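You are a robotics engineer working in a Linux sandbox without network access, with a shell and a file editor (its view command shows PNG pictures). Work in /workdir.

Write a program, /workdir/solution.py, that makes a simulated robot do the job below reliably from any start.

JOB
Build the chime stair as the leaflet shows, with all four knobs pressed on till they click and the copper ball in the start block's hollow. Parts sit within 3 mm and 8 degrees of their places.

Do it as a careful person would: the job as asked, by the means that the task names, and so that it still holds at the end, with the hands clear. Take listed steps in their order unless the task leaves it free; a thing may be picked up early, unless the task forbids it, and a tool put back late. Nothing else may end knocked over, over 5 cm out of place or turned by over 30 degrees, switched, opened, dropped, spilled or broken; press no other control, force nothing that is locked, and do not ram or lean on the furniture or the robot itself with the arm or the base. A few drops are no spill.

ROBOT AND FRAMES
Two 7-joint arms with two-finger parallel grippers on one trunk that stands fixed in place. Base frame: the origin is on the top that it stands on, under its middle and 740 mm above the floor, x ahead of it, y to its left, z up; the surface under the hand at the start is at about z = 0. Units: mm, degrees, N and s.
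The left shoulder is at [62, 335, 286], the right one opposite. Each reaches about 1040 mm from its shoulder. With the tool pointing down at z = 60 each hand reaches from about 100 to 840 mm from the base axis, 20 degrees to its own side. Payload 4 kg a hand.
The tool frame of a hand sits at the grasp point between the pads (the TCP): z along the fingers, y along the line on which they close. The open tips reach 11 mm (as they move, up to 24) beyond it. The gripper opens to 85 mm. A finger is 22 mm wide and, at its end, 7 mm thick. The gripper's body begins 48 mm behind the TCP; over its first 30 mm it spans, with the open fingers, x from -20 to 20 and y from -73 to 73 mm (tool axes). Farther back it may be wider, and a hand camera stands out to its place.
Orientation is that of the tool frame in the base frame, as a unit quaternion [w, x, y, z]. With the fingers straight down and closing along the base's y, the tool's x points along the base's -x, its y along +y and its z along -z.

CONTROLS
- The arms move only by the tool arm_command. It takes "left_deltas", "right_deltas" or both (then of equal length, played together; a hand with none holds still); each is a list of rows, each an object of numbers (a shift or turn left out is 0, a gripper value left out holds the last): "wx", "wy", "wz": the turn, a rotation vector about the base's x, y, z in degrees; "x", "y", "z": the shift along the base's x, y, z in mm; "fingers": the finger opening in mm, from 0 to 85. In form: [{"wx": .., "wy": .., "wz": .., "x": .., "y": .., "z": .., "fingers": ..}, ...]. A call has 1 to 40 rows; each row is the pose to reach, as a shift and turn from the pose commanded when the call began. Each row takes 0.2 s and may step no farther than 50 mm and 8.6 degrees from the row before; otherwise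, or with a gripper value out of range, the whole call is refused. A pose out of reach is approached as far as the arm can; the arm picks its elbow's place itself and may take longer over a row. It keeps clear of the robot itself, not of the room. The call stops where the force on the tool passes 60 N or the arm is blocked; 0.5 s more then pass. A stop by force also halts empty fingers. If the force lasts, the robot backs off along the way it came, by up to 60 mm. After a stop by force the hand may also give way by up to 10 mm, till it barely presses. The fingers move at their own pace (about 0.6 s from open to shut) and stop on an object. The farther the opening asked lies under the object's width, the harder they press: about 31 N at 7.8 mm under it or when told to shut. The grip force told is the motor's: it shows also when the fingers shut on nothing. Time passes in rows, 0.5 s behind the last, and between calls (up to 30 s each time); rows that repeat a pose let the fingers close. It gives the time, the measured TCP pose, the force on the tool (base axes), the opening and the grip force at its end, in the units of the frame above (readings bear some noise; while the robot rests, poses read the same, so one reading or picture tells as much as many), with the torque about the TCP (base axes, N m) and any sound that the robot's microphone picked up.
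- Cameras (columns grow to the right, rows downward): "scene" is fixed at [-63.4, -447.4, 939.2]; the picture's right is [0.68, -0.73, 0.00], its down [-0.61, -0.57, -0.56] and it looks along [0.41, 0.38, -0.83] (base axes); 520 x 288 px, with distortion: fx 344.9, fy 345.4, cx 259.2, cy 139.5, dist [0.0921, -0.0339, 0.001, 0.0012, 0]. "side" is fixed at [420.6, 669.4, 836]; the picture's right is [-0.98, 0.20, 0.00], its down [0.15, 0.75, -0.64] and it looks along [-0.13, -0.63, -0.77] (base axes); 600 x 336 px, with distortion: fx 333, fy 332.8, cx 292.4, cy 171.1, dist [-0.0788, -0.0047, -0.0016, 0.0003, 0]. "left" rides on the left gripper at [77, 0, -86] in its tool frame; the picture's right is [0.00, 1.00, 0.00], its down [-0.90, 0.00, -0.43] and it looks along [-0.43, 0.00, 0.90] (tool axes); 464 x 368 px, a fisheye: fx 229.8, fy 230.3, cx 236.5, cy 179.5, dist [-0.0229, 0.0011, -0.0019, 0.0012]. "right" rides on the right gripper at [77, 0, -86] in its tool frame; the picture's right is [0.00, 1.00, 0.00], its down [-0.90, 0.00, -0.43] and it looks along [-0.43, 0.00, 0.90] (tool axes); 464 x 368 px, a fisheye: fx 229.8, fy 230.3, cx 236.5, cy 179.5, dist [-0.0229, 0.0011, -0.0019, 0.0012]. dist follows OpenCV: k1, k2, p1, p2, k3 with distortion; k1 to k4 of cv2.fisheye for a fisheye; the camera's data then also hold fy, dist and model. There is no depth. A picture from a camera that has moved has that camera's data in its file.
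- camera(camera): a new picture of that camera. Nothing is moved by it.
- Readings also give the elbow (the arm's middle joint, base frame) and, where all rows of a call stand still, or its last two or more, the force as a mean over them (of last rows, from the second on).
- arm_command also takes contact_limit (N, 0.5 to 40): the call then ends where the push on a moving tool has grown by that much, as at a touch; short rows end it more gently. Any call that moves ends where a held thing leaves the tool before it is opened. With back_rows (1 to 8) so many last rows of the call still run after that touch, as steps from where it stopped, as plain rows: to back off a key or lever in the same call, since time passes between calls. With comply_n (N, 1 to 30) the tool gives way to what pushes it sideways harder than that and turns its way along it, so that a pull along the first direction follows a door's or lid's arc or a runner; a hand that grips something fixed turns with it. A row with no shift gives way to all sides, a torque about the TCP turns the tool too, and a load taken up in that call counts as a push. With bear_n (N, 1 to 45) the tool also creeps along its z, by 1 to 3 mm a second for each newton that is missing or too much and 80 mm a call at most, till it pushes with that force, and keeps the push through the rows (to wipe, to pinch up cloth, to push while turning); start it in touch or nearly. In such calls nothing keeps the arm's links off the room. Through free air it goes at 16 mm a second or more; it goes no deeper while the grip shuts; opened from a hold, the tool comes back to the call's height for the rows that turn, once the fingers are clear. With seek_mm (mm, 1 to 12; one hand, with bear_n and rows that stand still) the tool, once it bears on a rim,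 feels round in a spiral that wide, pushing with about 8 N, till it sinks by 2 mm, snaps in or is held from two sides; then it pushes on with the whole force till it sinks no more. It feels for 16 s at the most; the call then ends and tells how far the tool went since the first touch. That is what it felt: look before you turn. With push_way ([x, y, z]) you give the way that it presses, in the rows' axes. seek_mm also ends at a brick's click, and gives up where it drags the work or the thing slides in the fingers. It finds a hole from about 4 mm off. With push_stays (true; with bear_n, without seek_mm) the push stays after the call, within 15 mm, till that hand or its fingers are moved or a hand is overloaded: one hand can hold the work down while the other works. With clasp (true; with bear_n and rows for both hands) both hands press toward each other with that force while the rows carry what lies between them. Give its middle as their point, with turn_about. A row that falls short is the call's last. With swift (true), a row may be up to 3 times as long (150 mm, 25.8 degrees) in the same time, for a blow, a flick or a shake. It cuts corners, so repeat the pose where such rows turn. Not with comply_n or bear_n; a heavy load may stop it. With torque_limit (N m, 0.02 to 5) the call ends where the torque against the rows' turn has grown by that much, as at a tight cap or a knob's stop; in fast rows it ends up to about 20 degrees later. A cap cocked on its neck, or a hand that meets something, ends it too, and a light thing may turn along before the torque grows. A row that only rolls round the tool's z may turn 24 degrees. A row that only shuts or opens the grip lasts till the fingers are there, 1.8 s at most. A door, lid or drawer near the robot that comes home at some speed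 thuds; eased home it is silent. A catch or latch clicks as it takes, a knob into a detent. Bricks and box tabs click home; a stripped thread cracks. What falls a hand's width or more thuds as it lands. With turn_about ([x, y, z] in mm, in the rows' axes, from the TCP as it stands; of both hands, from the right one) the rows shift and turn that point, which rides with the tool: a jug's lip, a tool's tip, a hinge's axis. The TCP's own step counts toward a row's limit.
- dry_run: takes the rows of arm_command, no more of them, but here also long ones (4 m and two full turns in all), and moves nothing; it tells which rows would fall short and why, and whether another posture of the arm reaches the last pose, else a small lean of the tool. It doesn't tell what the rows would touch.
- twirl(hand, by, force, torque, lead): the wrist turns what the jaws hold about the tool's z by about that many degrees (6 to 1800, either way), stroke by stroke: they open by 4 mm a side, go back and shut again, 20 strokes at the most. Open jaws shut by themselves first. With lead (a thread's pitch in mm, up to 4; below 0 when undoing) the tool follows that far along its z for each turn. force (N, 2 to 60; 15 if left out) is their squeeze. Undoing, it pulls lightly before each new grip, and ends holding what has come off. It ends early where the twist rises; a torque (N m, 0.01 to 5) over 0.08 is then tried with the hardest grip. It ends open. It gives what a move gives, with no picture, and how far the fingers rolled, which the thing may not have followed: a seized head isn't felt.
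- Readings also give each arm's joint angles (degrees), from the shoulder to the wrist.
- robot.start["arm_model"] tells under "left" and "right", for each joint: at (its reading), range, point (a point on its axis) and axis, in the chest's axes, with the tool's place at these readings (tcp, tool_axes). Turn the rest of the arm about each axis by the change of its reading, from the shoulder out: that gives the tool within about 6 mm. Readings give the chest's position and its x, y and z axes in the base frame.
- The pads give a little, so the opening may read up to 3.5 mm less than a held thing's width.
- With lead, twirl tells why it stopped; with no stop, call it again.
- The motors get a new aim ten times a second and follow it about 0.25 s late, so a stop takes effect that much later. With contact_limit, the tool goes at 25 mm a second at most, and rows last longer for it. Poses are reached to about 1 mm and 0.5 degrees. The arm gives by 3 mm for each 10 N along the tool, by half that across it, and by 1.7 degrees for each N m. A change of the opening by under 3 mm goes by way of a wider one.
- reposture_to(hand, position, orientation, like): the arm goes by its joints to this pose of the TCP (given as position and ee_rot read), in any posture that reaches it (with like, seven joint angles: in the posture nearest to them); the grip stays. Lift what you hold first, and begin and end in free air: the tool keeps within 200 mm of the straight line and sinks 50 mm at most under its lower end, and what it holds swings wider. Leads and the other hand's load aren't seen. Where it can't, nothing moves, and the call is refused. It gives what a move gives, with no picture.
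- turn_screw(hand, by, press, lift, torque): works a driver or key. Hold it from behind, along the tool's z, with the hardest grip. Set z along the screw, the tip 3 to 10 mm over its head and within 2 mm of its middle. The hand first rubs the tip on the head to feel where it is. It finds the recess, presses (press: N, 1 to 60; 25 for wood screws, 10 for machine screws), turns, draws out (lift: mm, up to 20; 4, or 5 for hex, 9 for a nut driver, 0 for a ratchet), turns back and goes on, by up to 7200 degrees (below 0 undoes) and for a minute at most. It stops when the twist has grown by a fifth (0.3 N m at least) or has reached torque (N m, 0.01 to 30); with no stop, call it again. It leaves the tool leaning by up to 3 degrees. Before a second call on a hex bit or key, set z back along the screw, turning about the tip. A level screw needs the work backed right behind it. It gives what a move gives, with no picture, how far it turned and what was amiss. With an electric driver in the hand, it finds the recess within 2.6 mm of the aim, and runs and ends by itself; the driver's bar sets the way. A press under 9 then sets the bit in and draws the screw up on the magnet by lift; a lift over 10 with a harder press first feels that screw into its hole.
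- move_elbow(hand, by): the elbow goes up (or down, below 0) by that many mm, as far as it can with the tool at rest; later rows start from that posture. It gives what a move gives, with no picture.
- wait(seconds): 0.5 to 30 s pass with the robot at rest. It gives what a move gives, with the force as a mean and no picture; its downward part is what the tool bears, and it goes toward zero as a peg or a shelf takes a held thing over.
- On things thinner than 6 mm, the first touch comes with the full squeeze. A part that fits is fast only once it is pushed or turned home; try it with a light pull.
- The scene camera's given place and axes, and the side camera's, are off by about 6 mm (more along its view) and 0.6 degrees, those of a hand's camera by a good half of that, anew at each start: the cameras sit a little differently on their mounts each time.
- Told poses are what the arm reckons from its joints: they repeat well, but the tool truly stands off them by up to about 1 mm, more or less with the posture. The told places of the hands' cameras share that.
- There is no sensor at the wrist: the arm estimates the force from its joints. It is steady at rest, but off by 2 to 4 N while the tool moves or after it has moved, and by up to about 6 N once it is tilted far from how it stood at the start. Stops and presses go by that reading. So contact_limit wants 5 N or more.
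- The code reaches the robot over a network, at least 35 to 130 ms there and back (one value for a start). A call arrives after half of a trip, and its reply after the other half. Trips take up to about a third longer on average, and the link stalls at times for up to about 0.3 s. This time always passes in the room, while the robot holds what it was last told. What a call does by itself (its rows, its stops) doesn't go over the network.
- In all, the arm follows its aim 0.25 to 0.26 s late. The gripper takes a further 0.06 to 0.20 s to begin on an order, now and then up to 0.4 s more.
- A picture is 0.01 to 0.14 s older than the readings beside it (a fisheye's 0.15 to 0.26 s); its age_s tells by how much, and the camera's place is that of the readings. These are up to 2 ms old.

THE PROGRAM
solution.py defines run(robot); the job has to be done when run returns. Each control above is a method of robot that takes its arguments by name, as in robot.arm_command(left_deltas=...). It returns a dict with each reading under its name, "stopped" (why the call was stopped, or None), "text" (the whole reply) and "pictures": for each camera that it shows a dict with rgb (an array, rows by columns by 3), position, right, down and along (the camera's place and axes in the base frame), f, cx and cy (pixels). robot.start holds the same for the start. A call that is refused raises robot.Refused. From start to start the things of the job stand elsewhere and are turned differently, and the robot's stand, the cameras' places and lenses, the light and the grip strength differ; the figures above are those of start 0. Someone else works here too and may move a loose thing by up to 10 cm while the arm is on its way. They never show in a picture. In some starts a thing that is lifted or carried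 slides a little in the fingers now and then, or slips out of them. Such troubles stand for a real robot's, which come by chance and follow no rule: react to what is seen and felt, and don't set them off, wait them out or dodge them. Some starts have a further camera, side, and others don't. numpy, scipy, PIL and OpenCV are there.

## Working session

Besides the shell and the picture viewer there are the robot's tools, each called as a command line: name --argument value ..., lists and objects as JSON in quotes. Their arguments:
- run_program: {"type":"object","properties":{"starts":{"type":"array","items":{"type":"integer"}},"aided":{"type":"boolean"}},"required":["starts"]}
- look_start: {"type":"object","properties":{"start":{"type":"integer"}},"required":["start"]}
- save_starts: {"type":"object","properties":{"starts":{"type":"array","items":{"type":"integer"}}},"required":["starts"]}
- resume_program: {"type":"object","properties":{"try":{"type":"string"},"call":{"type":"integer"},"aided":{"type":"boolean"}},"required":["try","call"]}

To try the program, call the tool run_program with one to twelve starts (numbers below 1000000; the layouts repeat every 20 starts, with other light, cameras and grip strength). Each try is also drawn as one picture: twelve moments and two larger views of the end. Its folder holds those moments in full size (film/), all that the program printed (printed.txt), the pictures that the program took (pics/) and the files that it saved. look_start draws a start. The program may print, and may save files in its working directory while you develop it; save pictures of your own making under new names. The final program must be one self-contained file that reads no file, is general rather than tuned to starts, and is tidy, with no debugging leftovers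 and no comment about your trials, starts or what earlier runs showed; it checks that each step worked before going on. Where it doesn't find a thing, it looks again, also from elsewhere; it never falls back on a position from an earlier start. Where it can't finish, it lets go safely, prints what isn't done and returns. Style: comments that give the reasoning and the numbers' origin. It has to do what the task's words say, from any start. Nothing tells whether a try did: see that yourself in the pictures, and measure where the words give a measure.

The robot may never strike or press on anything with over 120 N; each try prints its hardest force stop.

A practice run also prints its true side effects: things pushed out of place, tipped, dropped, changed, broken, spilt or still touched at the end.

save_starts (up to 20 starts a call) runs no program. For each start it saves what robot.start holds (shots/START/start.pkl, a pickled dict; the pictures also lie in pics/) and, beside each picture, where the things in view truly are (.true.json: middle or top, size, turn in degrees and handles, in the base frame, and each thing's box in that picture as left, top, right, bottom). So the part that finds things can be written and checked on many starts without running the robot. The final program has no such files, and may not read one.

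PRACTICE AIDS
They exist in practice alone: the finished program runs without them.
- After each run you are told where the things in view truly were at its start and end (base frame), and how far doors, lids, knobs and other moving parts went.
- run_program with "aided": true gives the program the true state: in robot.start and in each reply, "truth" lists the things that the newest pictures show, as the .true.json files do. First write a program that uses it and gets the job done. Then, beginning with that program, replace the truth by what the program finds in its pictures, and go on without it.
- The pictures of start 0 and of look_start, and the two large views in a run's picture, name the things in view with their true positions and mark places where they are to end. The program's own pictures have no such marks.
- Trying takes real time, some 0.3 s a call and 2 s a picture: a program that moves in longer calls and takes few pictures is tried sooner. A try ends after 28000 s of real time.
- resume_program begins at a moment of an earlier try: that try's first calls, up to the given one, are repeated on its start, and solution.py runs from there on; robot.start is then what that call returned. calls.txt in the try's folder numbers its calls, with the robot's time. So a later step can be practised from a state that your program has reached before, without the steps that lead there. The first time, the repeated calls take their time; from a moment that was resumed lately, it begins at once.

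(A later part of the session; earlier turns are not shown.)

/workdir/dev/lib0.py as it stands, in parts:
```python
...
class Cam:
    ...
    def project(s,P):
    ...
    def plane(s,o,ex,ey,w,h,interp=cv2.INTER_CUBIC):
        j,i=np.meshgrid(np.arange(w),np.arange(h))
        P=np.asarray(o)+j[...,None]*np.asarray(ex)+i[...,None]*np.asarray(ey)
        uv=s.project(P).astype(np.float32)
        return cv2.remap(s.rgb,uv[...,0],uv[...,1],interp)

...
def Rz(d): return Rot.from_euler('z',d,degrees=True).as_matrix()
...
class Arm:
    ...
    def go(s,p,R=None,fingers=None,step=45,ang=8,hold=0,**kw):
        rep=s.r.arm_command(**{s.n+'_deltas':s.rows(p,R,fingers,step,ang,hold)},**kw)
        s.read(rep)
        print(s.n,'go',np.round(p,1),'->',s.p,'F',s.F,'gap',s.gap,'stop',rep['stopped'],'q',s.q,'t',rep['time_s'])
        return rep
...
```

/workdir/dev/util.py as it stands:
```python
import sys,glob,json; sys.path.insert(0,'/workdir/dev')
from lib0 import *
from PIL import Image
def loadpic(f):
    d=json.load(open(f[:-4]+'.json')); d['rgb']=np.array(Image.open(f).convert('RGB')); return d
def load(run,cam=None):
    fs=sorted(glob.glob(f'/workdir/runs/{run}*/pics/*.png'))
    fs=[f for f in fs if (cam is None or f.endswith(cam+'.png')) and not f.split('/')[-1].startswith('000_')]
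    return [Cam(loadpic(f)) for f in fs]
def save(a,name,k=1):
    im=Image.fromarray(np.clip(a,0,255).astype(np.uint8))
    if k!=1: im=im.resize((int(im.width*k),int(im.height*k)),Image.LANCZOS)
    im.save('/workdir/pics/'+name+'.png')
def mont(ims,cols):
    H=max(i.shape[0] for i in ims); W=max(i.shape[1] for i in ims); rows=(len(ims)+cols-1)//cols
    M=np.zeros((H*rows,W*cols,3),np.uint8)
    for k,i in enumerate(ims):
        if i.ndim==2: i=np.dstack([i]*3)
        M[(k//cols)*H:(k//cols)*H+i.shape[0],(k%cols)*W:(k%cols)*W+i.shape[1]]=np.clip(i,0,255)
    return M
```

View /workdir/runs/003_start0/film.png

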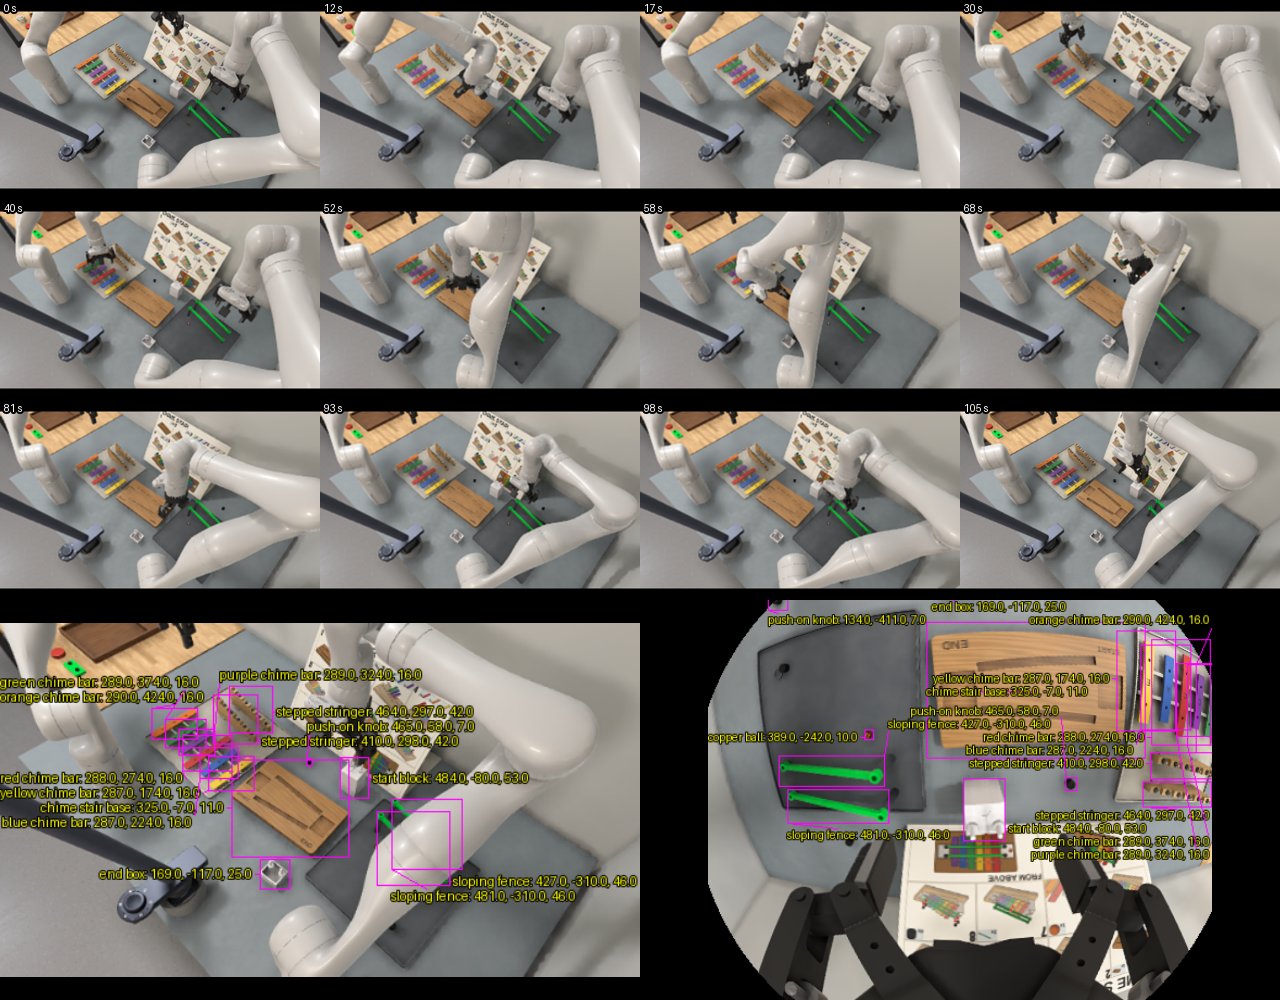

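```bash
cd /workdir; cat runs/003_start0/calls.txt | tr '\n' ';' | sed 's/arm_command/A/g;s/camera/C/g'; ls -l --time-style=full-iso runs/003_start0/pics/*.png | awk '{print $7,$9}' | sed 's/.*\(15:[0-9:]*\).*\//\1 /' | tr '\n' ';'; python3 - <<'E'
import sys; sys.path.insert(0,'/workdir/dev')
from util import *
C=load('003')
for i,c in enumerate(C): print(i,c.pos,np.round(c.R[2],2))
save(mont([c.rgb[::2,::2] for c in C],8),'m')
E
```

```text
1 1.3 s A;2 2.8 s A;3 4.2 s A;4 4.2 s C;5 6.0 s A;6 6.1 s C;7 7.9 s A;8 7.9 s C;9 9.7 s A;10 9.7 s C;11 11.7 s A;12 11.8 s C;13 14.7 s A;14 14.8 s C;15 16.9 s A;16 17.0 s C;17 19.1 s A;18 23.5 s A;19 23.5 s C;20 24.3 s A;21 24.4 s C;22 25.2 s A;23 25.2 s C;24 26.8 s A;25 29.8 s A;26 29.8 s C;27 31.6 s A;28 31.6 s C;29 33.4 s A;30 33.5 s C;31 34.9 s A;32 36.4 s A;33 36.4 s C;34 37.6 s A;35 37.6 s C;36 39.8 s A;37 39.9 s C;38 42.1 s A;39 43.9 s A;40 46.2 s A;41 46.2 s C;42 48.0 s A;43 48.0 s C;44 50.6 s A;45 50.6 s C;46 52.4 s A;47 52.5 s C;48 54.5 s A;49 54.6 s C;50 57.5 s A;51 57.6 s C;52 59.5 s A;53 59.5 s C;54 61.0 s A;55 62.7 s A;56 62.8 s C;57 64.7 s A;58 64.7 s C;59 66.5 s A;60 66.5 s C;61 68.3 s A;62 68.4 s C;63 69.8 s A;64 69.8 s C;65 71.5 s A;66 75.0 s A;67 75.1 s C;68 76.6 s A;69 76.7 s C;70 78.5 s A;71 78.6 s C;72 80.6 s A;73 83.5 s A;74 83.6 s C;75 85.2 s A;76 86.6 s A;77 86.6 s C;78 88.0 s A;79 88.0 s C;80 90.1 s A;81 90.2 s C;82 91.5 s A;83 92.8 s A;84 92.9 s C;85 95.0 s A;86 95.1 s C;87 96.7 s A;88 96.7 s C;89 98.1 s A;90 99.4 s A;91 99.5 s C;92 101.2 s A;93 103.0 s A;94 103.0 s C;95 105.0 s A;00:00:00.000000000 runs/003_start0/pics/000_left.png;00:00:00.000000000 runs/003_start0/pics/000_right.png;00:00:00.000000000 runs/003_start0/pics/000_scene.png;00:00:00.000000000 runs/003_start0/pics/000_side.png;00:00:00.000000000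 runs/003_start0/pics/004_left.png;00:00:00.000000000 runs/003_start0/pics/007_left.png;00:00:00.000000000 runs/003_start0/pics/009_left.png;00:00:00.000000000 runs/003_start0/pics/011_left.png;00:00:00.000000000 runs/003_start0/pics/014_left.png;00:00:00.000000000 runs/003_start0/pics/016_left.png;00:00:00.000000000 runs/003_start0/pics/019_left.png;00:00:00.000000000 runs/003_start0/pics/023_left.png;00:00:00.000000000 runs/003_start0/pics/025_left.png;00:00:00.000000000 runs/003_start0/pics/027_left.png;00:00:00.000000000 runs/003_start0/pics/031_left.png;00:00:00.000000000 runs/003_start0/pics/033_left.png;00:00:00.000000000 runs/003_start0/pics/035_left.png;00:00:00.000000000 runs/003_start0/pics/039_left.png;00:00:00.000000000 runs/003_start0/pics/041_left.png;00:00:00.000000000 runs/003_start0/pics/043_left.png;00:00:00.000000000 runs/003_start0/pics/049_right.png;00:00:00.000000000 runs/003_start0/pics/051_right.png;00:00:00.000000000 runs/003_start0/pics/053_right.png;00:00:00.000000000 runs/003_start0/pics/056_right.png;00:00:00.000000000 runs/003_start0/pics/058_right.png;00:00:00.000000000 runs/003_start0/pics/061_right.png;00:00:00.000000000 runs/003_start0/pics/063_right.png;00:00:00.000000000 runs/003_start0/pics/067_right.png;00:00:00.000000000 runs/003_start0/pics/069_right.png;00:00:00.000000000 runs/003_start0/pics/071_right.png;00:00:00.000000000 runs/003_start0/pics/074_right.png;00:00:00.000000000 runs/003_start0/pics/076_right.png;00:00:00.000000000 runs/003_start0/pics/080_right.png;00:00:00.000000000 runs/003_start0/pics/082_right.png;00:00:00.000000000 runs/003_start0/pics/084_right.png;00:00:00.000000000 runs/003_start0/pics/088_right.png;00:00:00.000000000 runs/003_start0/pics/092_right.png;00:00:00.000000000 runs/003_start0/pics/094_right.png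;00:00:00.000000000 runs/003_start0/pics/096_right.png;00:00:00.000000000 runs/003_start0/pics/100_right.png;00:00:00.000000000 runs/003_start0/pics/102_right.png;00:00:00.000000000 runs/003_start0/pics/104_right.png;00:00:00.000000000 runs/003_start0/pics/108_right.png;00:00:00.000000000 runs/003_start0/pics/111_right.png;0 [271.2  -9.  245.3] [ 0.43  0.   -0.9 ]
1 [291.6 -40.  216.3] [ 0.31  0.3  -0.9 ]
2 [325.4 -55.2 216. ] [ 0.    0.43 -0.9 ]
3 [360.5 -44.4 236.2] [-0.3  0.3 -0.9]
4 [ 325.  -119.4  187.4] [ 0.    0.72 -0.7 ]
5 [200.3  -6.7 178.8] [ 0.77 -0.   -0.64]
6 [331.  -11.7 261.1] [ 0.18 -0.06 -0.98]
7 [314.  291.3 162.2] [ 0.83  0.   -0.55]
8 [314.7 291.9 162.5] [ 0.83  0.   -0.55]
9 [322.2 277.5 147.9] [ 0.84  0.   -0.54]
10 [436.9 263.1 205.3] [ 0.    0.43 -0.9 ]
11 [412.1 271.8 204.6] [ 0.31  0.31 -0.9 ]
12 [409.2 296.5 200.3] [ 0.43  0.   -0.9 ]
13 [275.7 249.7 141.9] [ 0.43 -0.   -0.9 ]
14 [276.9 349.7 142.3] [ 0.43 -0.   -0.9 ]
15 [281.5 237.  151.4] [ 0.21  0.38 -0.9 ]
16 [272.   -8.4 246.5] [ 0.43  0.   -0.9 ]
17 [291.9  25.7 215.7] [ 0.3 -0.3 -0.9]
18 [325.   39.8 216.4] [ 0.   -0.43 -0.9 ]
19 [361.1  28.2 235.8] [-0.3 -0.3 -0.9]
20 [324.1 103.3 188.3] [ 0.   -0.71 -0.7 ]
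21 [201.1  -7.7 178.4] [ 0.77  0.   -0.64]
22 [331.   -5.3 262.4] [ 0.17  0.06 -0.98]
23 [477.4 -80.8 204.5] [ 0.43  0.   -0.9 ]
24 [399.5 -80.  160.6] [ 0.91  0.01 -0.41]
25 [433.5 -29.3 172.4] [ 0.58 -0.58 -0.56]
26 [484.2  -9.1 173. ] [ 0.   -0.83 -0.56]
27 [483.6 -69.9 199.6] [ 0.01 -0.43 -0.9 ]
28 [ 221.7 -140.6  188.2] [-0.   -0.43 -0.9 ]
29 [ 187.1 -104.4  108.7] [ 0.   -0.83 -0.56]
30 [ 230.5 -129.7  115.5] [-0.55 -0.54 -0.64]
31 [ 174.7 -172.3  154.1] [ 0.43  0.   -0.9 ]
32 [ 318.4 -279.2  213.7] [ 0.72 -0.   -0.7 ]
33 [ 361.  -211.4  126.1] [ 0.91 -0.   -0.42]
34 [ 360.2 -275.9  112.8] [ 0.88  0.03 -0.47]
35 [ 427.2 -212.7  182.7] [ 0.42  0.   -0.91]
36 [ 425.8 -290.6  161.1] [ 0.43  0.   -0.9 ]
37 [ 417.3 -267.4  181.5] [ 0.38 -0.19 -0.9 ]
38 [ 388.2 -241.2  200.2] [ 0.42 -0.   -0.91]
39 [401.7  56.3  95.7] [ 0.77  0.01 -0.63]
```

View /workdir/pics/m.png

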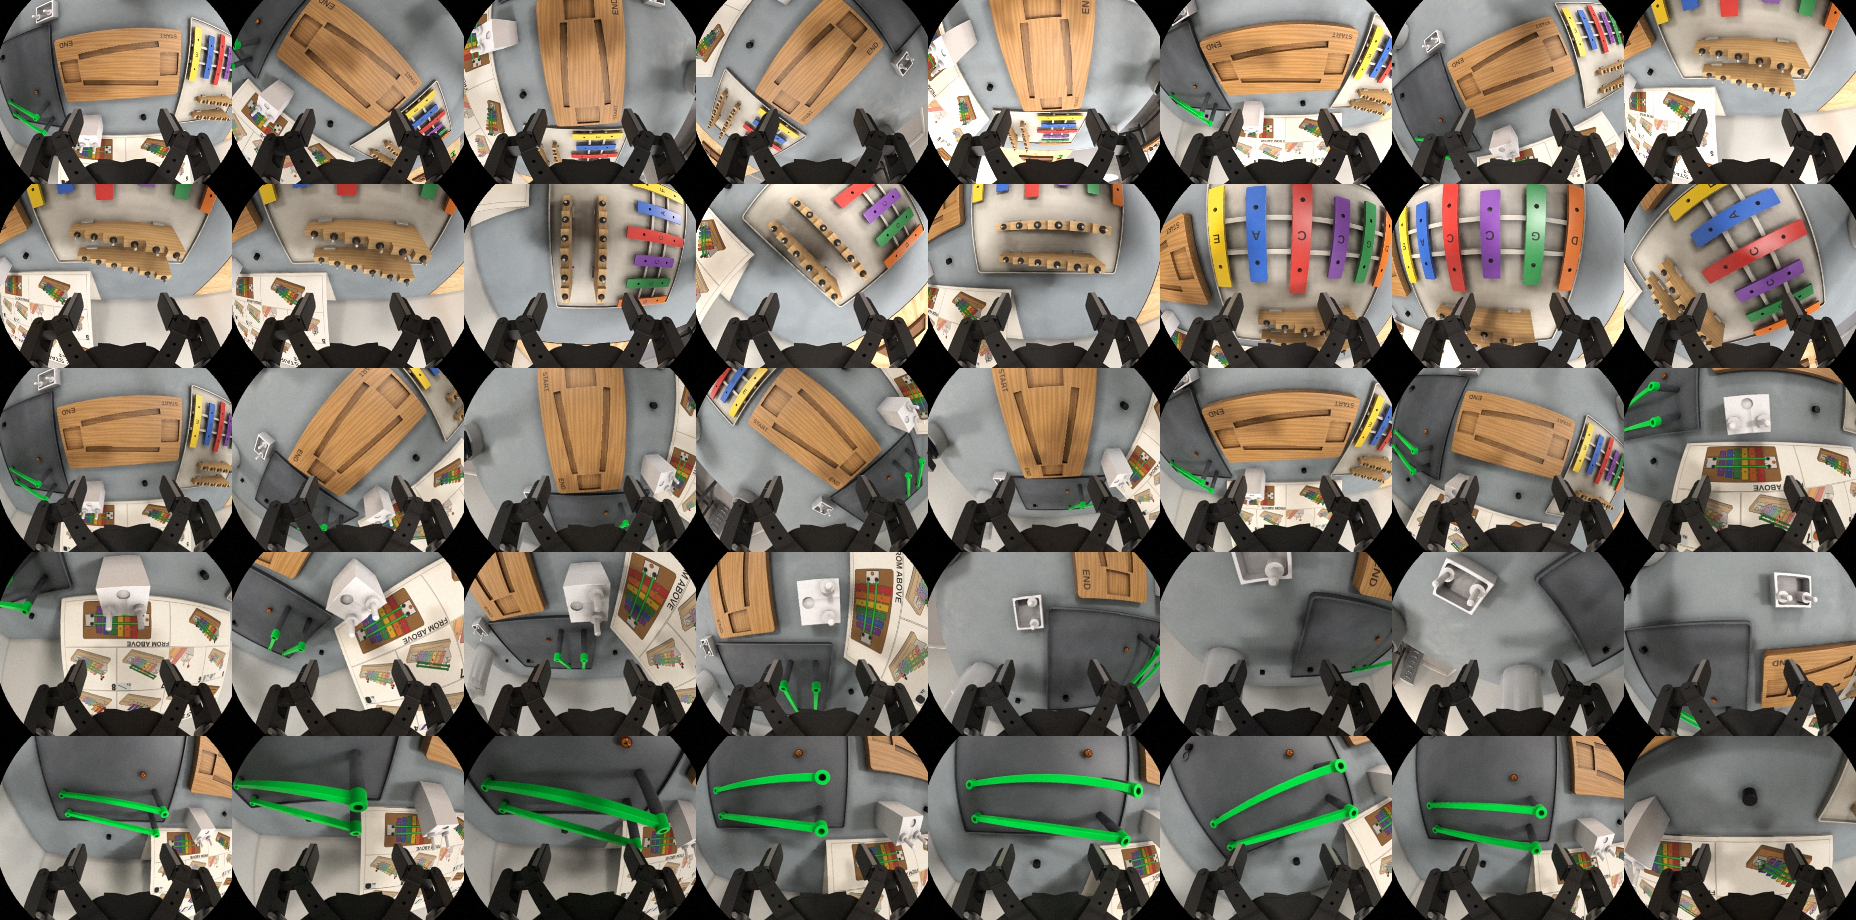

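```bash
cd /workdir; python3 - <<'E'
import sys; sys.path.insert(0,'/workdir/dev')
from util import *
C=load('003')
def crop(i,P,r=60):
    u,v=C[i].project(np.array(P,float)).astype(int); a=np.pad(C[i].rgb,((r,r),(r,r),(0,0))); return a[v:v+2*r,u:u+2*r]
ims=[crop(i,[484,-80,88],75) for i in (23,24,25,26,27)]+[crop(i,[169,-117,28],75) for i in (28,29,30,31)]
save(mont(ims,5),'a',2.6)
ims=[crop(35,[427,-212,75],40),crop(33,[427,-212,72],40),crop(34,[427,-212,72],40),crop(34,[427,-408,18],40),crop(36,[427,-408,18],40),crop(39,[465,58,7],40),crop(38,[389,-242,10],40),crop(34,[389,-242,10],40),crop(9,[410,365,72],40),crop(9,[410,285,55],40),crop(12,[410,311,60],40),crop(13,[288,233+0,18],40)]
save(mont(ims,6),'b',4)
E
```

```text
(no output)
```

View /workdir/pics/a.png

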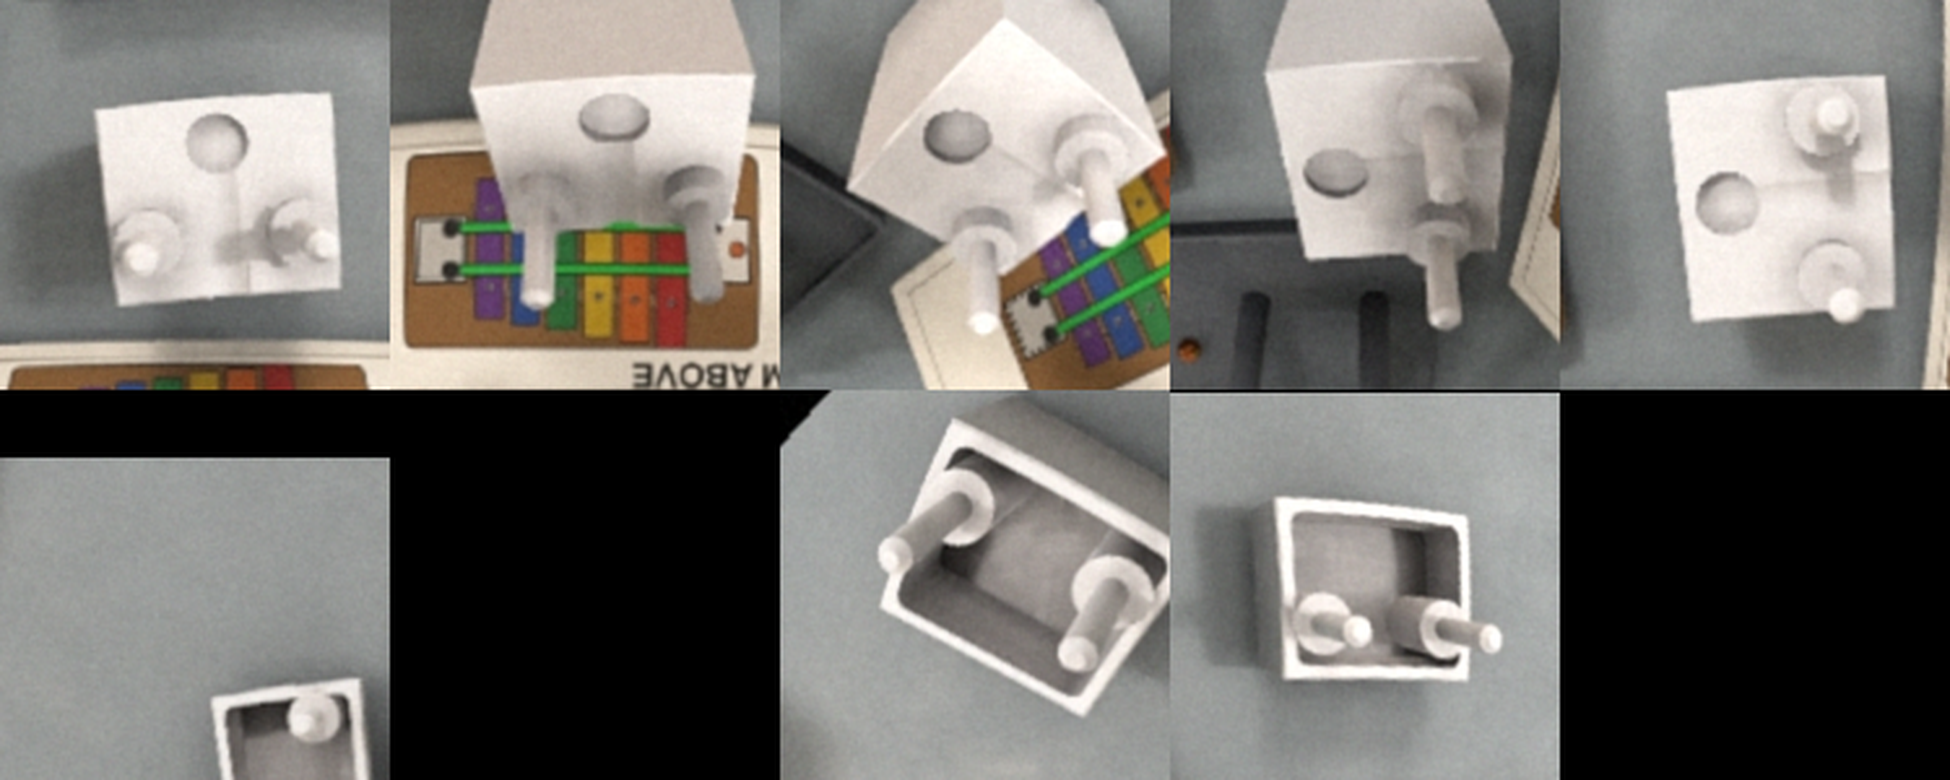

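View /workdir/pics/b.png

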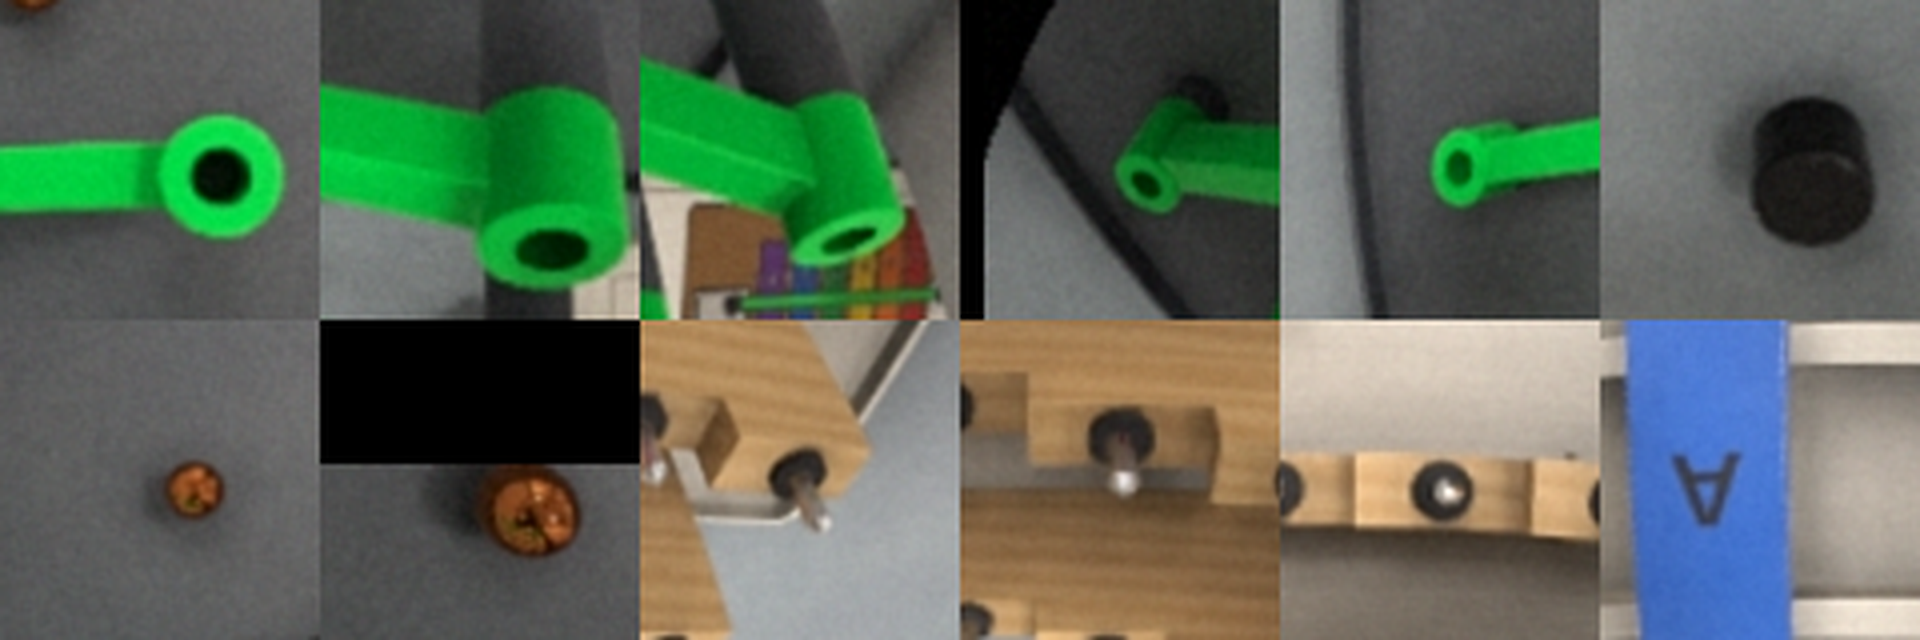

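```bash
cd /workdir
python3 - <<'E'
import sys; sys.path.insert(0,'/workdir/dev')
from util import *
C=load('003')
ims=[]
for i in (0,2,16,18):
    R=Rz(-85); s=1/3
    o=np.array([325,-7,22])+R@np.array([-145,85,0])
    im=C[i].plane(o,R[:,0]*s,-R[:,1]*s,870,510).copy()
    for x in range(-140,141,20): cv2.line(im,(int((x+145)*3),0),(int((x+145)*3),8),(255,255,0)); cv2.putText(im,str(x),(int((x+145)*3)-10,20),0,.35,(255,255,0))
    for y in range(-80,81,20): cv2.line(im,(0,int((85-y)*3)),(8,int((85-y)*3)),(255,255,0)); cv2.putText(im,str(y),(10,int((85-y)*3)+4),0,.35,(255,255,0))
    ims.append(im)
save(mont(ims,2),'a')
E
```

```text
(no output)
```

View /workdir/pics/a.png

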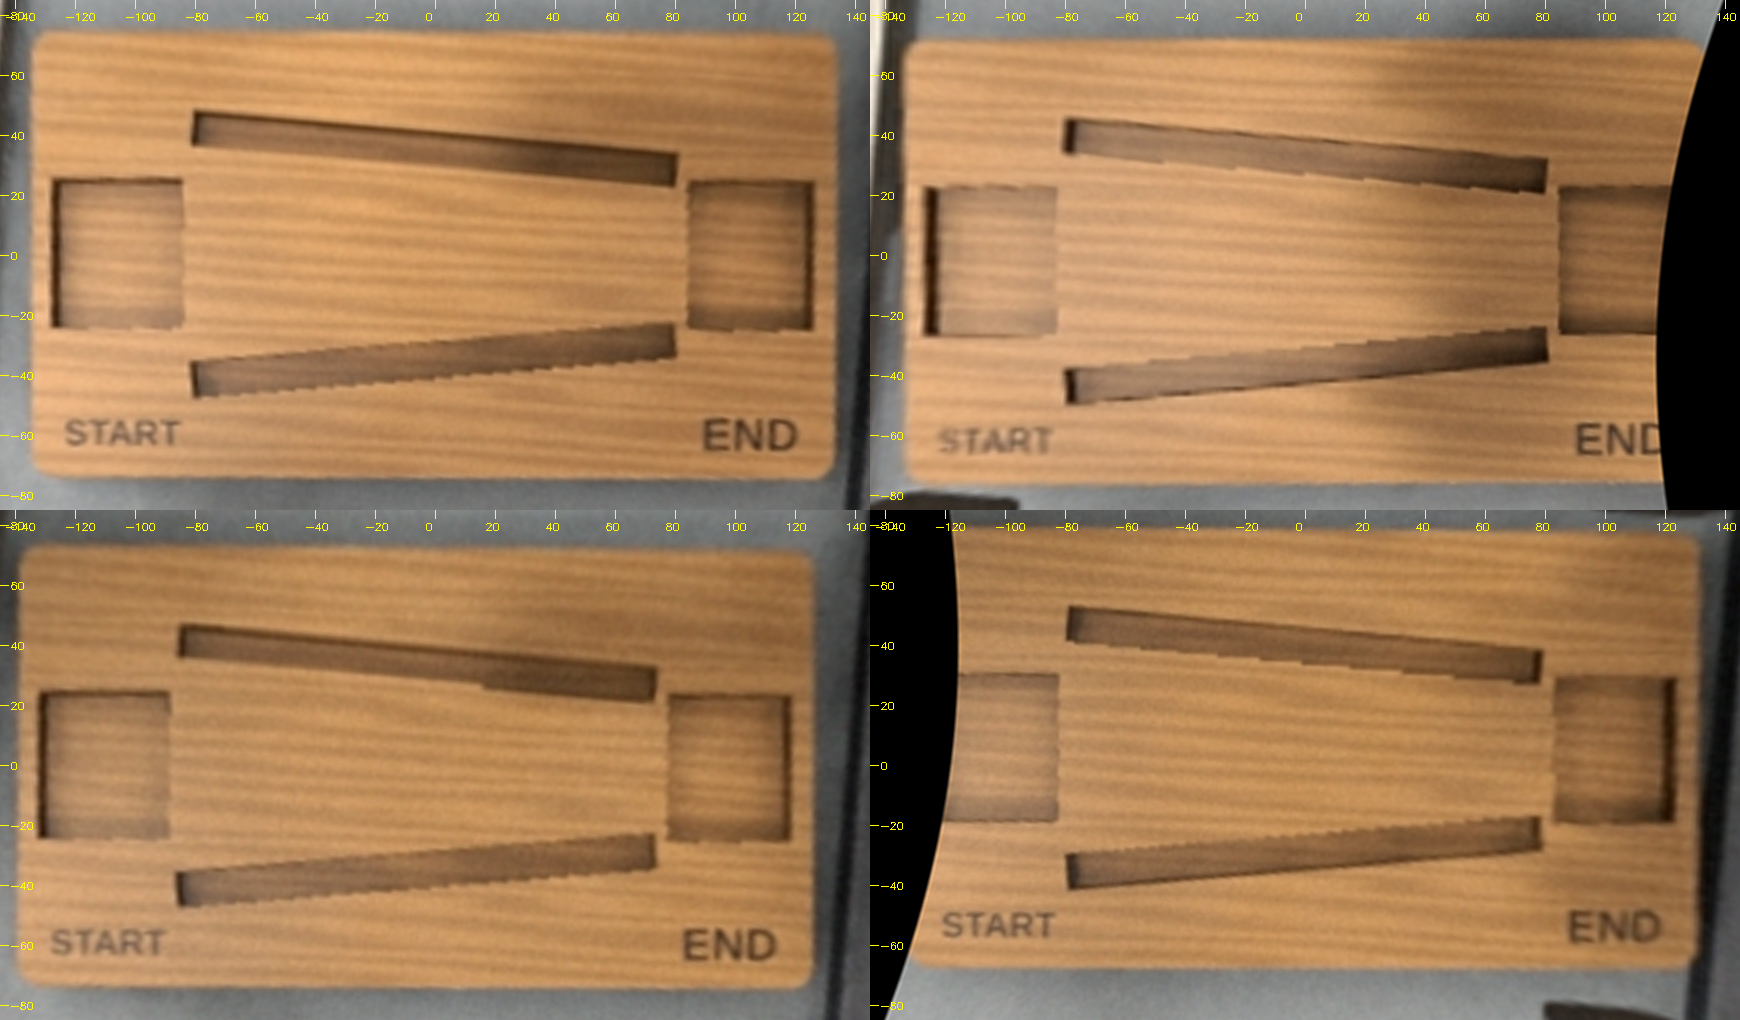

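```bash
cd /workdir/dev; cat > fit0.py <<'E'
from util import *
from scipy.optimize import least_squares
def rotv(v): return Rot.from_rotvec(v,degrees=True).as_matrix()
class Shape:
    def __init__(s): s.P=[];s.T=[];s.S=[];s.W=[];s.tag=[];s.boxes=[];s.cyls=[];s.sil=[]
    def line(s,a,b,side=None,w=None,step=3,tag='',n=None,m=1.5):
        a=np.array(a,float);b=np.array(b,float);L=np.linalg.norm(b-a);t=(b-a)/L
        n=n or max(1,int((L-2*m)/step)+1)
        for u in (np.linspace(m,L-m,n) if n>1 else [L/2]):
            s.P.append(a+t*u);s.T.append(t);s.S.append(side if side is not None else (0,0,0));s.W.append(w if w is not None else (0,0,0));s.tag.append(tag)
    def poly(s,pts,sign=1,w=None,step=3,tag='',ns=None):
        pts=np.array(pts,float)
        for i in range(len(pts)):
            a,b=pts[i],pts[(i+1)%len(pts)]; d=(b-a)/np.linalg.norm(b-a)
            s.line(a,b,sign*np.array([d[1],-d[0],0]),w,step,tag+str(i),None if ns is None else ns[i%len(ns)])
    def ring(s,c,r,sign=1,w=None,n=16,tag=''):
        for a in np.arange(n)*2*np.pi/n:
            e=np.array([np.cos(a),np.sin(a),0]); s.P.append(np.array(c)+r*e);s.T.append([-e[1],e[0],0]);s.S.append(sign*e);s.W.append(w if w is not None else (0,0,0));s.tag.append(tag)
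    def side(s,c,r,z0,z1,w=None,n=5,tag=''): s.sil.append((c,r,z0,z1,w,n,tag))
    def samples(s,eye):
        P,T,S,W,tag=list(s.P),list(s.T),list(s.S),list(s.W),list(s.tag)
        for c,r,z0,z1,w,n,tg in s.sil:
            d=eye[:2]-np.array(c[:2]); D=np.linalg.norm(d); a0=np.arctan2(d[1],d[0]); da=np.arccos(min(1,r/D))
            for sg in (-1,1):
                e=np.array([np.cos(a0+sg*da),np.sin(a0+sg*da),0])
                for z in np.linspace(z0,z1,n):
                    P.append(np.array([c[0],c[1],z])+r*e);T.append([0,0,1]);S.append(e);W.append(w if w is not None else (0,0,0));tag.append(tg)
        return [np.array(v,float) for v in (P,T,S,W)]+[np.array(tag)]
    def hidden(s,P,eye,eps=.4):
        d=eye-P; hid=np.zeros(len(P),bool); d=np.where(np.abs(d)<1e-9,1e-9,d)
        for lo,hi in s.boxes:
            t0=(np.array(lo)+eps-P)/d;t1=(np.array(hi)-eps-P)/d
            a=np.minimum(t0,t1).max(1);b=np.maximum(t0,t1).min(1); hid|=(a<b)&(b>0)&(a<1)
        for c,r,z0,z1 in s.cyls:
            o=P[:,:2]-np.array(c[:2]);A=(d[:,:2]**2).sum(1);B=(o*d[:,:2]).sum(1);Cc=(o*o).sum(1)-(r-eps)**2;D=B*B-A*Cc;q=np.sqrt(np.maximum(D,0))
            ta=(z0+eps-P[:,2])/d[:,2];tb=(z1-eps-P[:,2])/d[:,2]
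            a=np.maximum((-B-q)/A,np.minimum(ta,tb));b=np.minimum((-B+q)/A,np.maximum(ta,tb)); hid|=(D>0)&(a<b)&(b>0)&(a<1)
        return hid
def freemask():
    m=np.zeros((368,464),np.uint8); cv2.circle(m,(236,180),243,1,-1); m[:3]=0;m[:,:3]=0;m[:,-3:]=0
    cv2.fillPoly(m,[np.array([[0,368],[50,255],[110,250],[135,205],[180,205],[180,295],[300,295],[300,205],[345,205],[370,250],[430,255],[464,368]])],0)
    return m
MASK=freemask()
def measure(c,P,T,S,W,reach,mask=MASK):
    uv=c.project(P); t=c.project(P+.1*T)-uv; tl=np.linalg.norm(t,axis=1,keepdims=True); t/=tl+1e-9
    n=np.stack([-t[:,1],t[:,0]],1); sg=((c.project(P+.1*S)-uv)*n).sum(1); n*=np.where(sg<0,-1,1)[:,None]
    iu=np.clip(np.round(uv).astype(int),0,[463,367]); ok=(mask[iu[:,1],iu[:,0]]>0)&(tl[:,0]>.03)
    k=np.arange(-reach-2,reach+2.01,.5); img=c.rgb.astype(np.float32); pr=0
    for o in (-1.2,0,1.2):
        g=(uv[:,None]+o*t[:,None]+k[None,:,None]*n[:,None]).astype(np.float32)
        pr=pr+cv2.remap(img,g[...,0],g[...,1],cv2.INTER_LINEAR)/3
    g=(pr[:,:-4]+pr[:,1:-3]-pr[:,3:-1]-pr[:,4:])/3; k=k[2:-2]
    G=np.where(np.abs(W).sum(1,keepdims=True)>0,(g*W[:,None]).sum(2),np.linalg.norm(g,axis=2)/1.73)
    pk=(G[:,1:-1]>=G[:,:-2])&(G[:,1:-1]>G[:,2:])
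    sc=np.where(pk,G[:,1:-1]*np.exp(-.5*(k[1:-1]/reach)**2*2),-1); j=sc.argmax(1)+1; i=np.arange(len(P))
    a,b,d=G[i,j-1],G[i,j],G[i,j+1]; off=k[j]+.5*.5*(a-d)/np.minimum(a-2*b+d,-1e-6)
    ok&=(sc.max(1)>0)&(b>2.5)
    return uv+off[:,None]*n,n,ok,b
def corrected(c,he,fk=None):
    import copy; d=copy.copy(c); d.pos=c.pos+c.R.T@he[:3]; d.R=rotv(he[3:]).T@c.R
    if fk is not None: d.pos=d.pos+fk[:3]; d.R=d.R@rotv(fk[3:]).T
    return d
def bundle(cams,hands,build,g0,gsig,pose0,psig,he0,hesig,fksig,reaches,verbose=True,sig=.35):
    """pose: x y z rx ry yaw"""
    names=list(g0); nv=len(cams); nh=len(he0)
    x0=np.r_[[g0[k] for k in names],pose0,np.ravel(he0),np.zeros(6*nv)]
    sg=np.r_[[gsig.get(k,2) if isinstance(gsig,dict) else gsig for k in names],psig,np.tile(hesig,nh),np.tile(fksig,nv)]; ng=len(names)
    def world(x):
        sh=build(dict(zip(names,x[:ng]))); p=x[ng:ng+6]; R=Rz(p[5])@rotv([p[3],p[4],0]); out=[]
        for v,c in enumerate(cams):
            d=corrected(c,x[ng+6+6*hands[v]:][:6],x[ng+6+6*nh+6*v:][:6]); eye=(d.pos-p[:3])@R
            P,T,S,W,tag=sh.samples(eye); out.append((d,P@R.T+p[:3],T@R.T,S@R.T,W,tag,P,eye,sh))
        return out
    x=x0.copy()
    for reach in reaches:
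        w=world(x); M=[]
        for d,P,T,S,W,tag,Pl,eye,sh in w:
            q,n,ok,b=measure(d,P,T,S,W,reach); ok&=~sh.hidden(Pl,eye); M.append((q,n,ok,b))
        def res(x): return np.concatenate([((o[0].project(o[1])-m[0])*m[1]).sum(1)[m[2]] for o,m in zip(world(x),M)])
        r=res(x); J=np.stack([(res(x+1e-3*np.eye(len(x))[i])-r)/1e-3 if sg[i]>1e-4 else 0*r for i in range(len(x))],1)
        b=np.concatenate([m[3][m[2]] for m in M]); dx=np.zeros(len(x))
        for it in range(8):
            e=r+J@dx; wt=np.minimum(b/10,1)/(1+(e/max(.4,reach*.2))**2)/sig**2/4
            H=J.T@(J*wt[:,None])+np.diag(1/sg**2); dx=np.linalg.solve(H,-J.T@(wt*r)-(x-x0)/sg**2)
        x+=dx
    e=r+J@dx; sd=np.sqrt(np.diag(np.linalg.inv(H)))
    if verbose:
        print('n',len(e),'mad',np.median(np.abs(e)).round(3)); print({k:(round(float(v),2),round(float(s),2)) for k,v,s in zip(names,x,sd)})
        print('pose',x[ng:ng+6].round(2),'he',x[ng+6:ng+6+6*nh].round(2),'sd',sd[ng+6:ng+6+6*nh].round(2))
    return x,world(x),M
def overlay(w,M,k=3,pad=15):
    out=[]
    for o,m in zip(w,M):
        uv=o[0].project(o[1]); vis=~o[8].hidden(o[6],o[7]); lo=np.clip(uv.min(0)-pad,0,[463,367]).astype(int); hi=np.clip(uv.max(0)+pad,0,[464,368]).astype(int)
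        im=cv2.resize(o[0].rgb[lo[1]:hi[1],lo[0]:hi[0]],None,fx=k,fy=k,interpolation=cv2.INTER_CUBIC)
        e=np.abs(((uv-m[0])*m[1]).sum(1))
        for p,ok,ee in zip(uv[vis],m[2][vis],e[vis]): cv2.circle(im,tuple(np.round((p-lo+.5)*k-.5).astype(int)),1,(0,0,255) if not ok else (0,255,255) if ee<.7 else (255,0,0),-1)
        out.append(im)
    return out
E
cat > m_base.py <<'E'
from fit0 import *
np.set_printoptions(suppress=True,linewidth=170)
def base(g):
    s=Shape(); w=(1,0,-.3)
    L,Wd=g['L']/2,g['W']/2
    for sg in (-1,1):
        s.line([-L+8,sg*Wd,22],[L-8,sg*Wd,22],[0,sg,0],w,n=50); s.line([sg*L,-Wd+8,22],[sg*L,Wd-8,22],[sg,0,0],w,n=28)
        R=Rz(-sg*g['ga']); a,b=g['gl']/2,g['gw']/2
        s.poly([R@np.array(p)+[g['gx'],sg*g['gy'],22] for p in ((-a,-b,0),(a,-b,0),(a,b,0),(-a,b,0))],-1,w,ns=(45,4))
    for c,a,b in ((g['sx'],g['sl']/2,g['sw']/2),(g['ex'],g['el']/2,g['ew']/2)):
        s.poly([(c-a,-b,22),(c+a,-b,22),(c+a,b,22),(c-a,b,22)],-1,w,ns=(13,15))
    return s
if __name__=='__main__':
    C=load('003'); idx=list(range(7))+list(range(16,23)); cams=[C[i] for i in idx]; hands=[0]*7+[1]*7
    g=dict(L=270,W=150,ga=4.9,gl=162.6,gw=12.6,gx=0,gy=35,sx=-106,sl=44.6,sw=50.6,ex=105,el=42.6,ew=50.6)
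    x,w,M=bundle(cams,hands,base,g,1e-5,[325,-7,0,0,0,-85],[3,3,1e-5,1e-5,1e-5,1],np.zeros((2,6)),[4,4,4,.5,.5,.5],[.1]*3+[.02]*3,[10,8,5,3,2])
    x,w,M=bundle(cams,hands,base,g,dict(L=.01,W=1),x[13:19],[3,3,1e-5,1e-5,1e-5,1],x[19:31].reshape(2,6),[4,4,4,.5,.5,.5],[.5]*3+[.1]*3,[2,2,1.5])
    print(x[31:].reshape(-1,6).round(2)); np.save('he003.npy',x[19:31].reshape(2,6))
    save(mont(overlay(w[:2],M[:2],2.5),2),'a')
E
time python3 m_base.py
```

```text
n 6064 mad 0.273
{'L': (270.0, 0.0), 'W': (150.0, 0.0), 'ga': (4.9, 0.0), 'gl': (162.6, 0.0), 'gw': (12.6, 0.0), 'gx': (0.0, 0.0), 'gy': (35.0, 0.0), 'sx': (-106.0, 0.0), 'sl': (44.6, 0.0), 'sw': (50.6, 0.0), 'ex': (105.0, 0.0), 'el': (42.6, 0.0), 'ew': (50.6, 0.0)}
pose [324.8   -8.     0.     0.     0.   -85.19] he [-1.77  0.85 -1.41  0.2  -0.09  0.02 -3.87 -0.68 -3.98 -0.65 -0.49 -0.29] sd [0.25 0.21 0.08 0.05 0.07 0.09 0.25 0.2  0.08 0.05 0.07 0.09]
n 6066 mad 0.116
{'L': (270.0, 0.01), 'W': (149.65, 0.07), 'ga': (4.88, 0.02), 'gl': (163.13, 0.12), 'gw': (12.5, 0.03), 'gx': (0.03, 0.08), 'gy': (35.36, 0.02), 'sx': (-106.18, 0.08), 'sl': (44.51, 0.11), 'sw': (50.9, 0.09), 'ex': (106.27, 0.08), 'el': (42.51, 0.1), 'ew': (50.72, 0.09)}
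pose [324.7   -7.57   0.     0.     0.   -85.14] he [-1.44  0.44 -1.89  0.06 -0.12 -0.04 -5.7  -0.04 -4.43 -0.53 -0.1  -0.18] sd [0.38 0.29 0.22 0.06 0.11 0.15 0.38 0.29 0.22 0.06 0.11 0.15]
[[-0.23  0.38 -0.37  0.11  0.01  0.07]
 [ 0.1   0.09 -0.12  0.01 -0.04  0.05]
 [-0.42  0.08  0.17 -0.04  0.02 -0.2 ]
 [ 0.76  0.54  0.08  0.07 -0.11  0.09]
 [-0.05  0.61  0.25  0.07 -0.06  0.  ]
 [ 0.06  0.09 -0.1   0.06 -0.08  0.01]
 [-0.4   0.13  0.45  0.04  0.09 -0.02]
 [-0.43 -0.24 -0.17 -0.06  0.03  0.01]
 [-0.09 -0.3  -0.16  0.03 -0.03 -0.04]
 [ 0.16 -0.2  -0.07  0.02 -0.05 -0.  ]
 [-0.18 -0.23  0.54  0.01  0.03  0.24]
 [ 0.83 -0.35 -0.11 -0.04 -0.11 -0.07]
 [ 0.09 -0.38 -0.38 -0.05 -0.07 -0.03]
 [-0.19 -0.23  0.57 -0.06  0.06 -0.09]]
real	0m9.742s
user	0m10.282s
sys	0m0.301s
```

```bash
cd /workdir/dev; cat >> fit0.py <<'E'
def grid(c,o,ex,ey,u0,u1,v0,v1,k=6,tick=10):
    ex=np.array(ex,float);ey=np.array(ey,float)
    im=c.plane(np.array(o)+ex*u0+ey*v1,ex/k,-ey/k,int((u1-u0)*k),int((v1-v0)*k)).copy(); ov=im.copy()
    for u in range(int(np.ceil(u0/tick))*tick,int(u1)+1,tick): cv2.line(ov,(int((u-u0)*k),0),(int((u-u0)*k),9999),(0,255,255)); cv2.putText(im,str(u),(int((u-u0)*k)+1,10),0,.35,(255,0,0))
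    for v in range(int(np.ceil(v0/tick))*tick,int(v1)+1,tick): cv2.line(ov,(0,int((v1-v)*k)),(9999,int((v1-v)*k)),(0,255,255)); cv2.putText(im,str(v),(1,int((v1-v)*k)-2),0,.35,(255,0,0))
    return (im*.75+ov*.25).astype(np.uint8)
def C003():
    he=np.load('/workdir/dev/he003.npy'); return [corrected(c,he[int(i>=16)]) for i,c in enumerate(load('003'))]
E
python3 - <<'E'
from fit0 import *
C=C003(); R=Rz(-91)
a=grid(C[9],np.array([410,298,4])-6*R[:,1],R[:,0],[0,0,1],-90,90,-5,85,5)
b=grid(C[9],np.array([410,298,4]),R[:,0],[0,0,1],-90,90,-5,85,5)
R=Rz(-90)
c=grid(C[34],np.array([427,-310,10]),R[:,0],[0,0,1],-115,115,-10,80,4)
d=grid(C[33],np.array([427,-310,10]),R[:,0],[0,0,1],-115,115,-10,80,4)
save(mont([a,b,c,d],2),'a')
E
```

```text
(no output)
```

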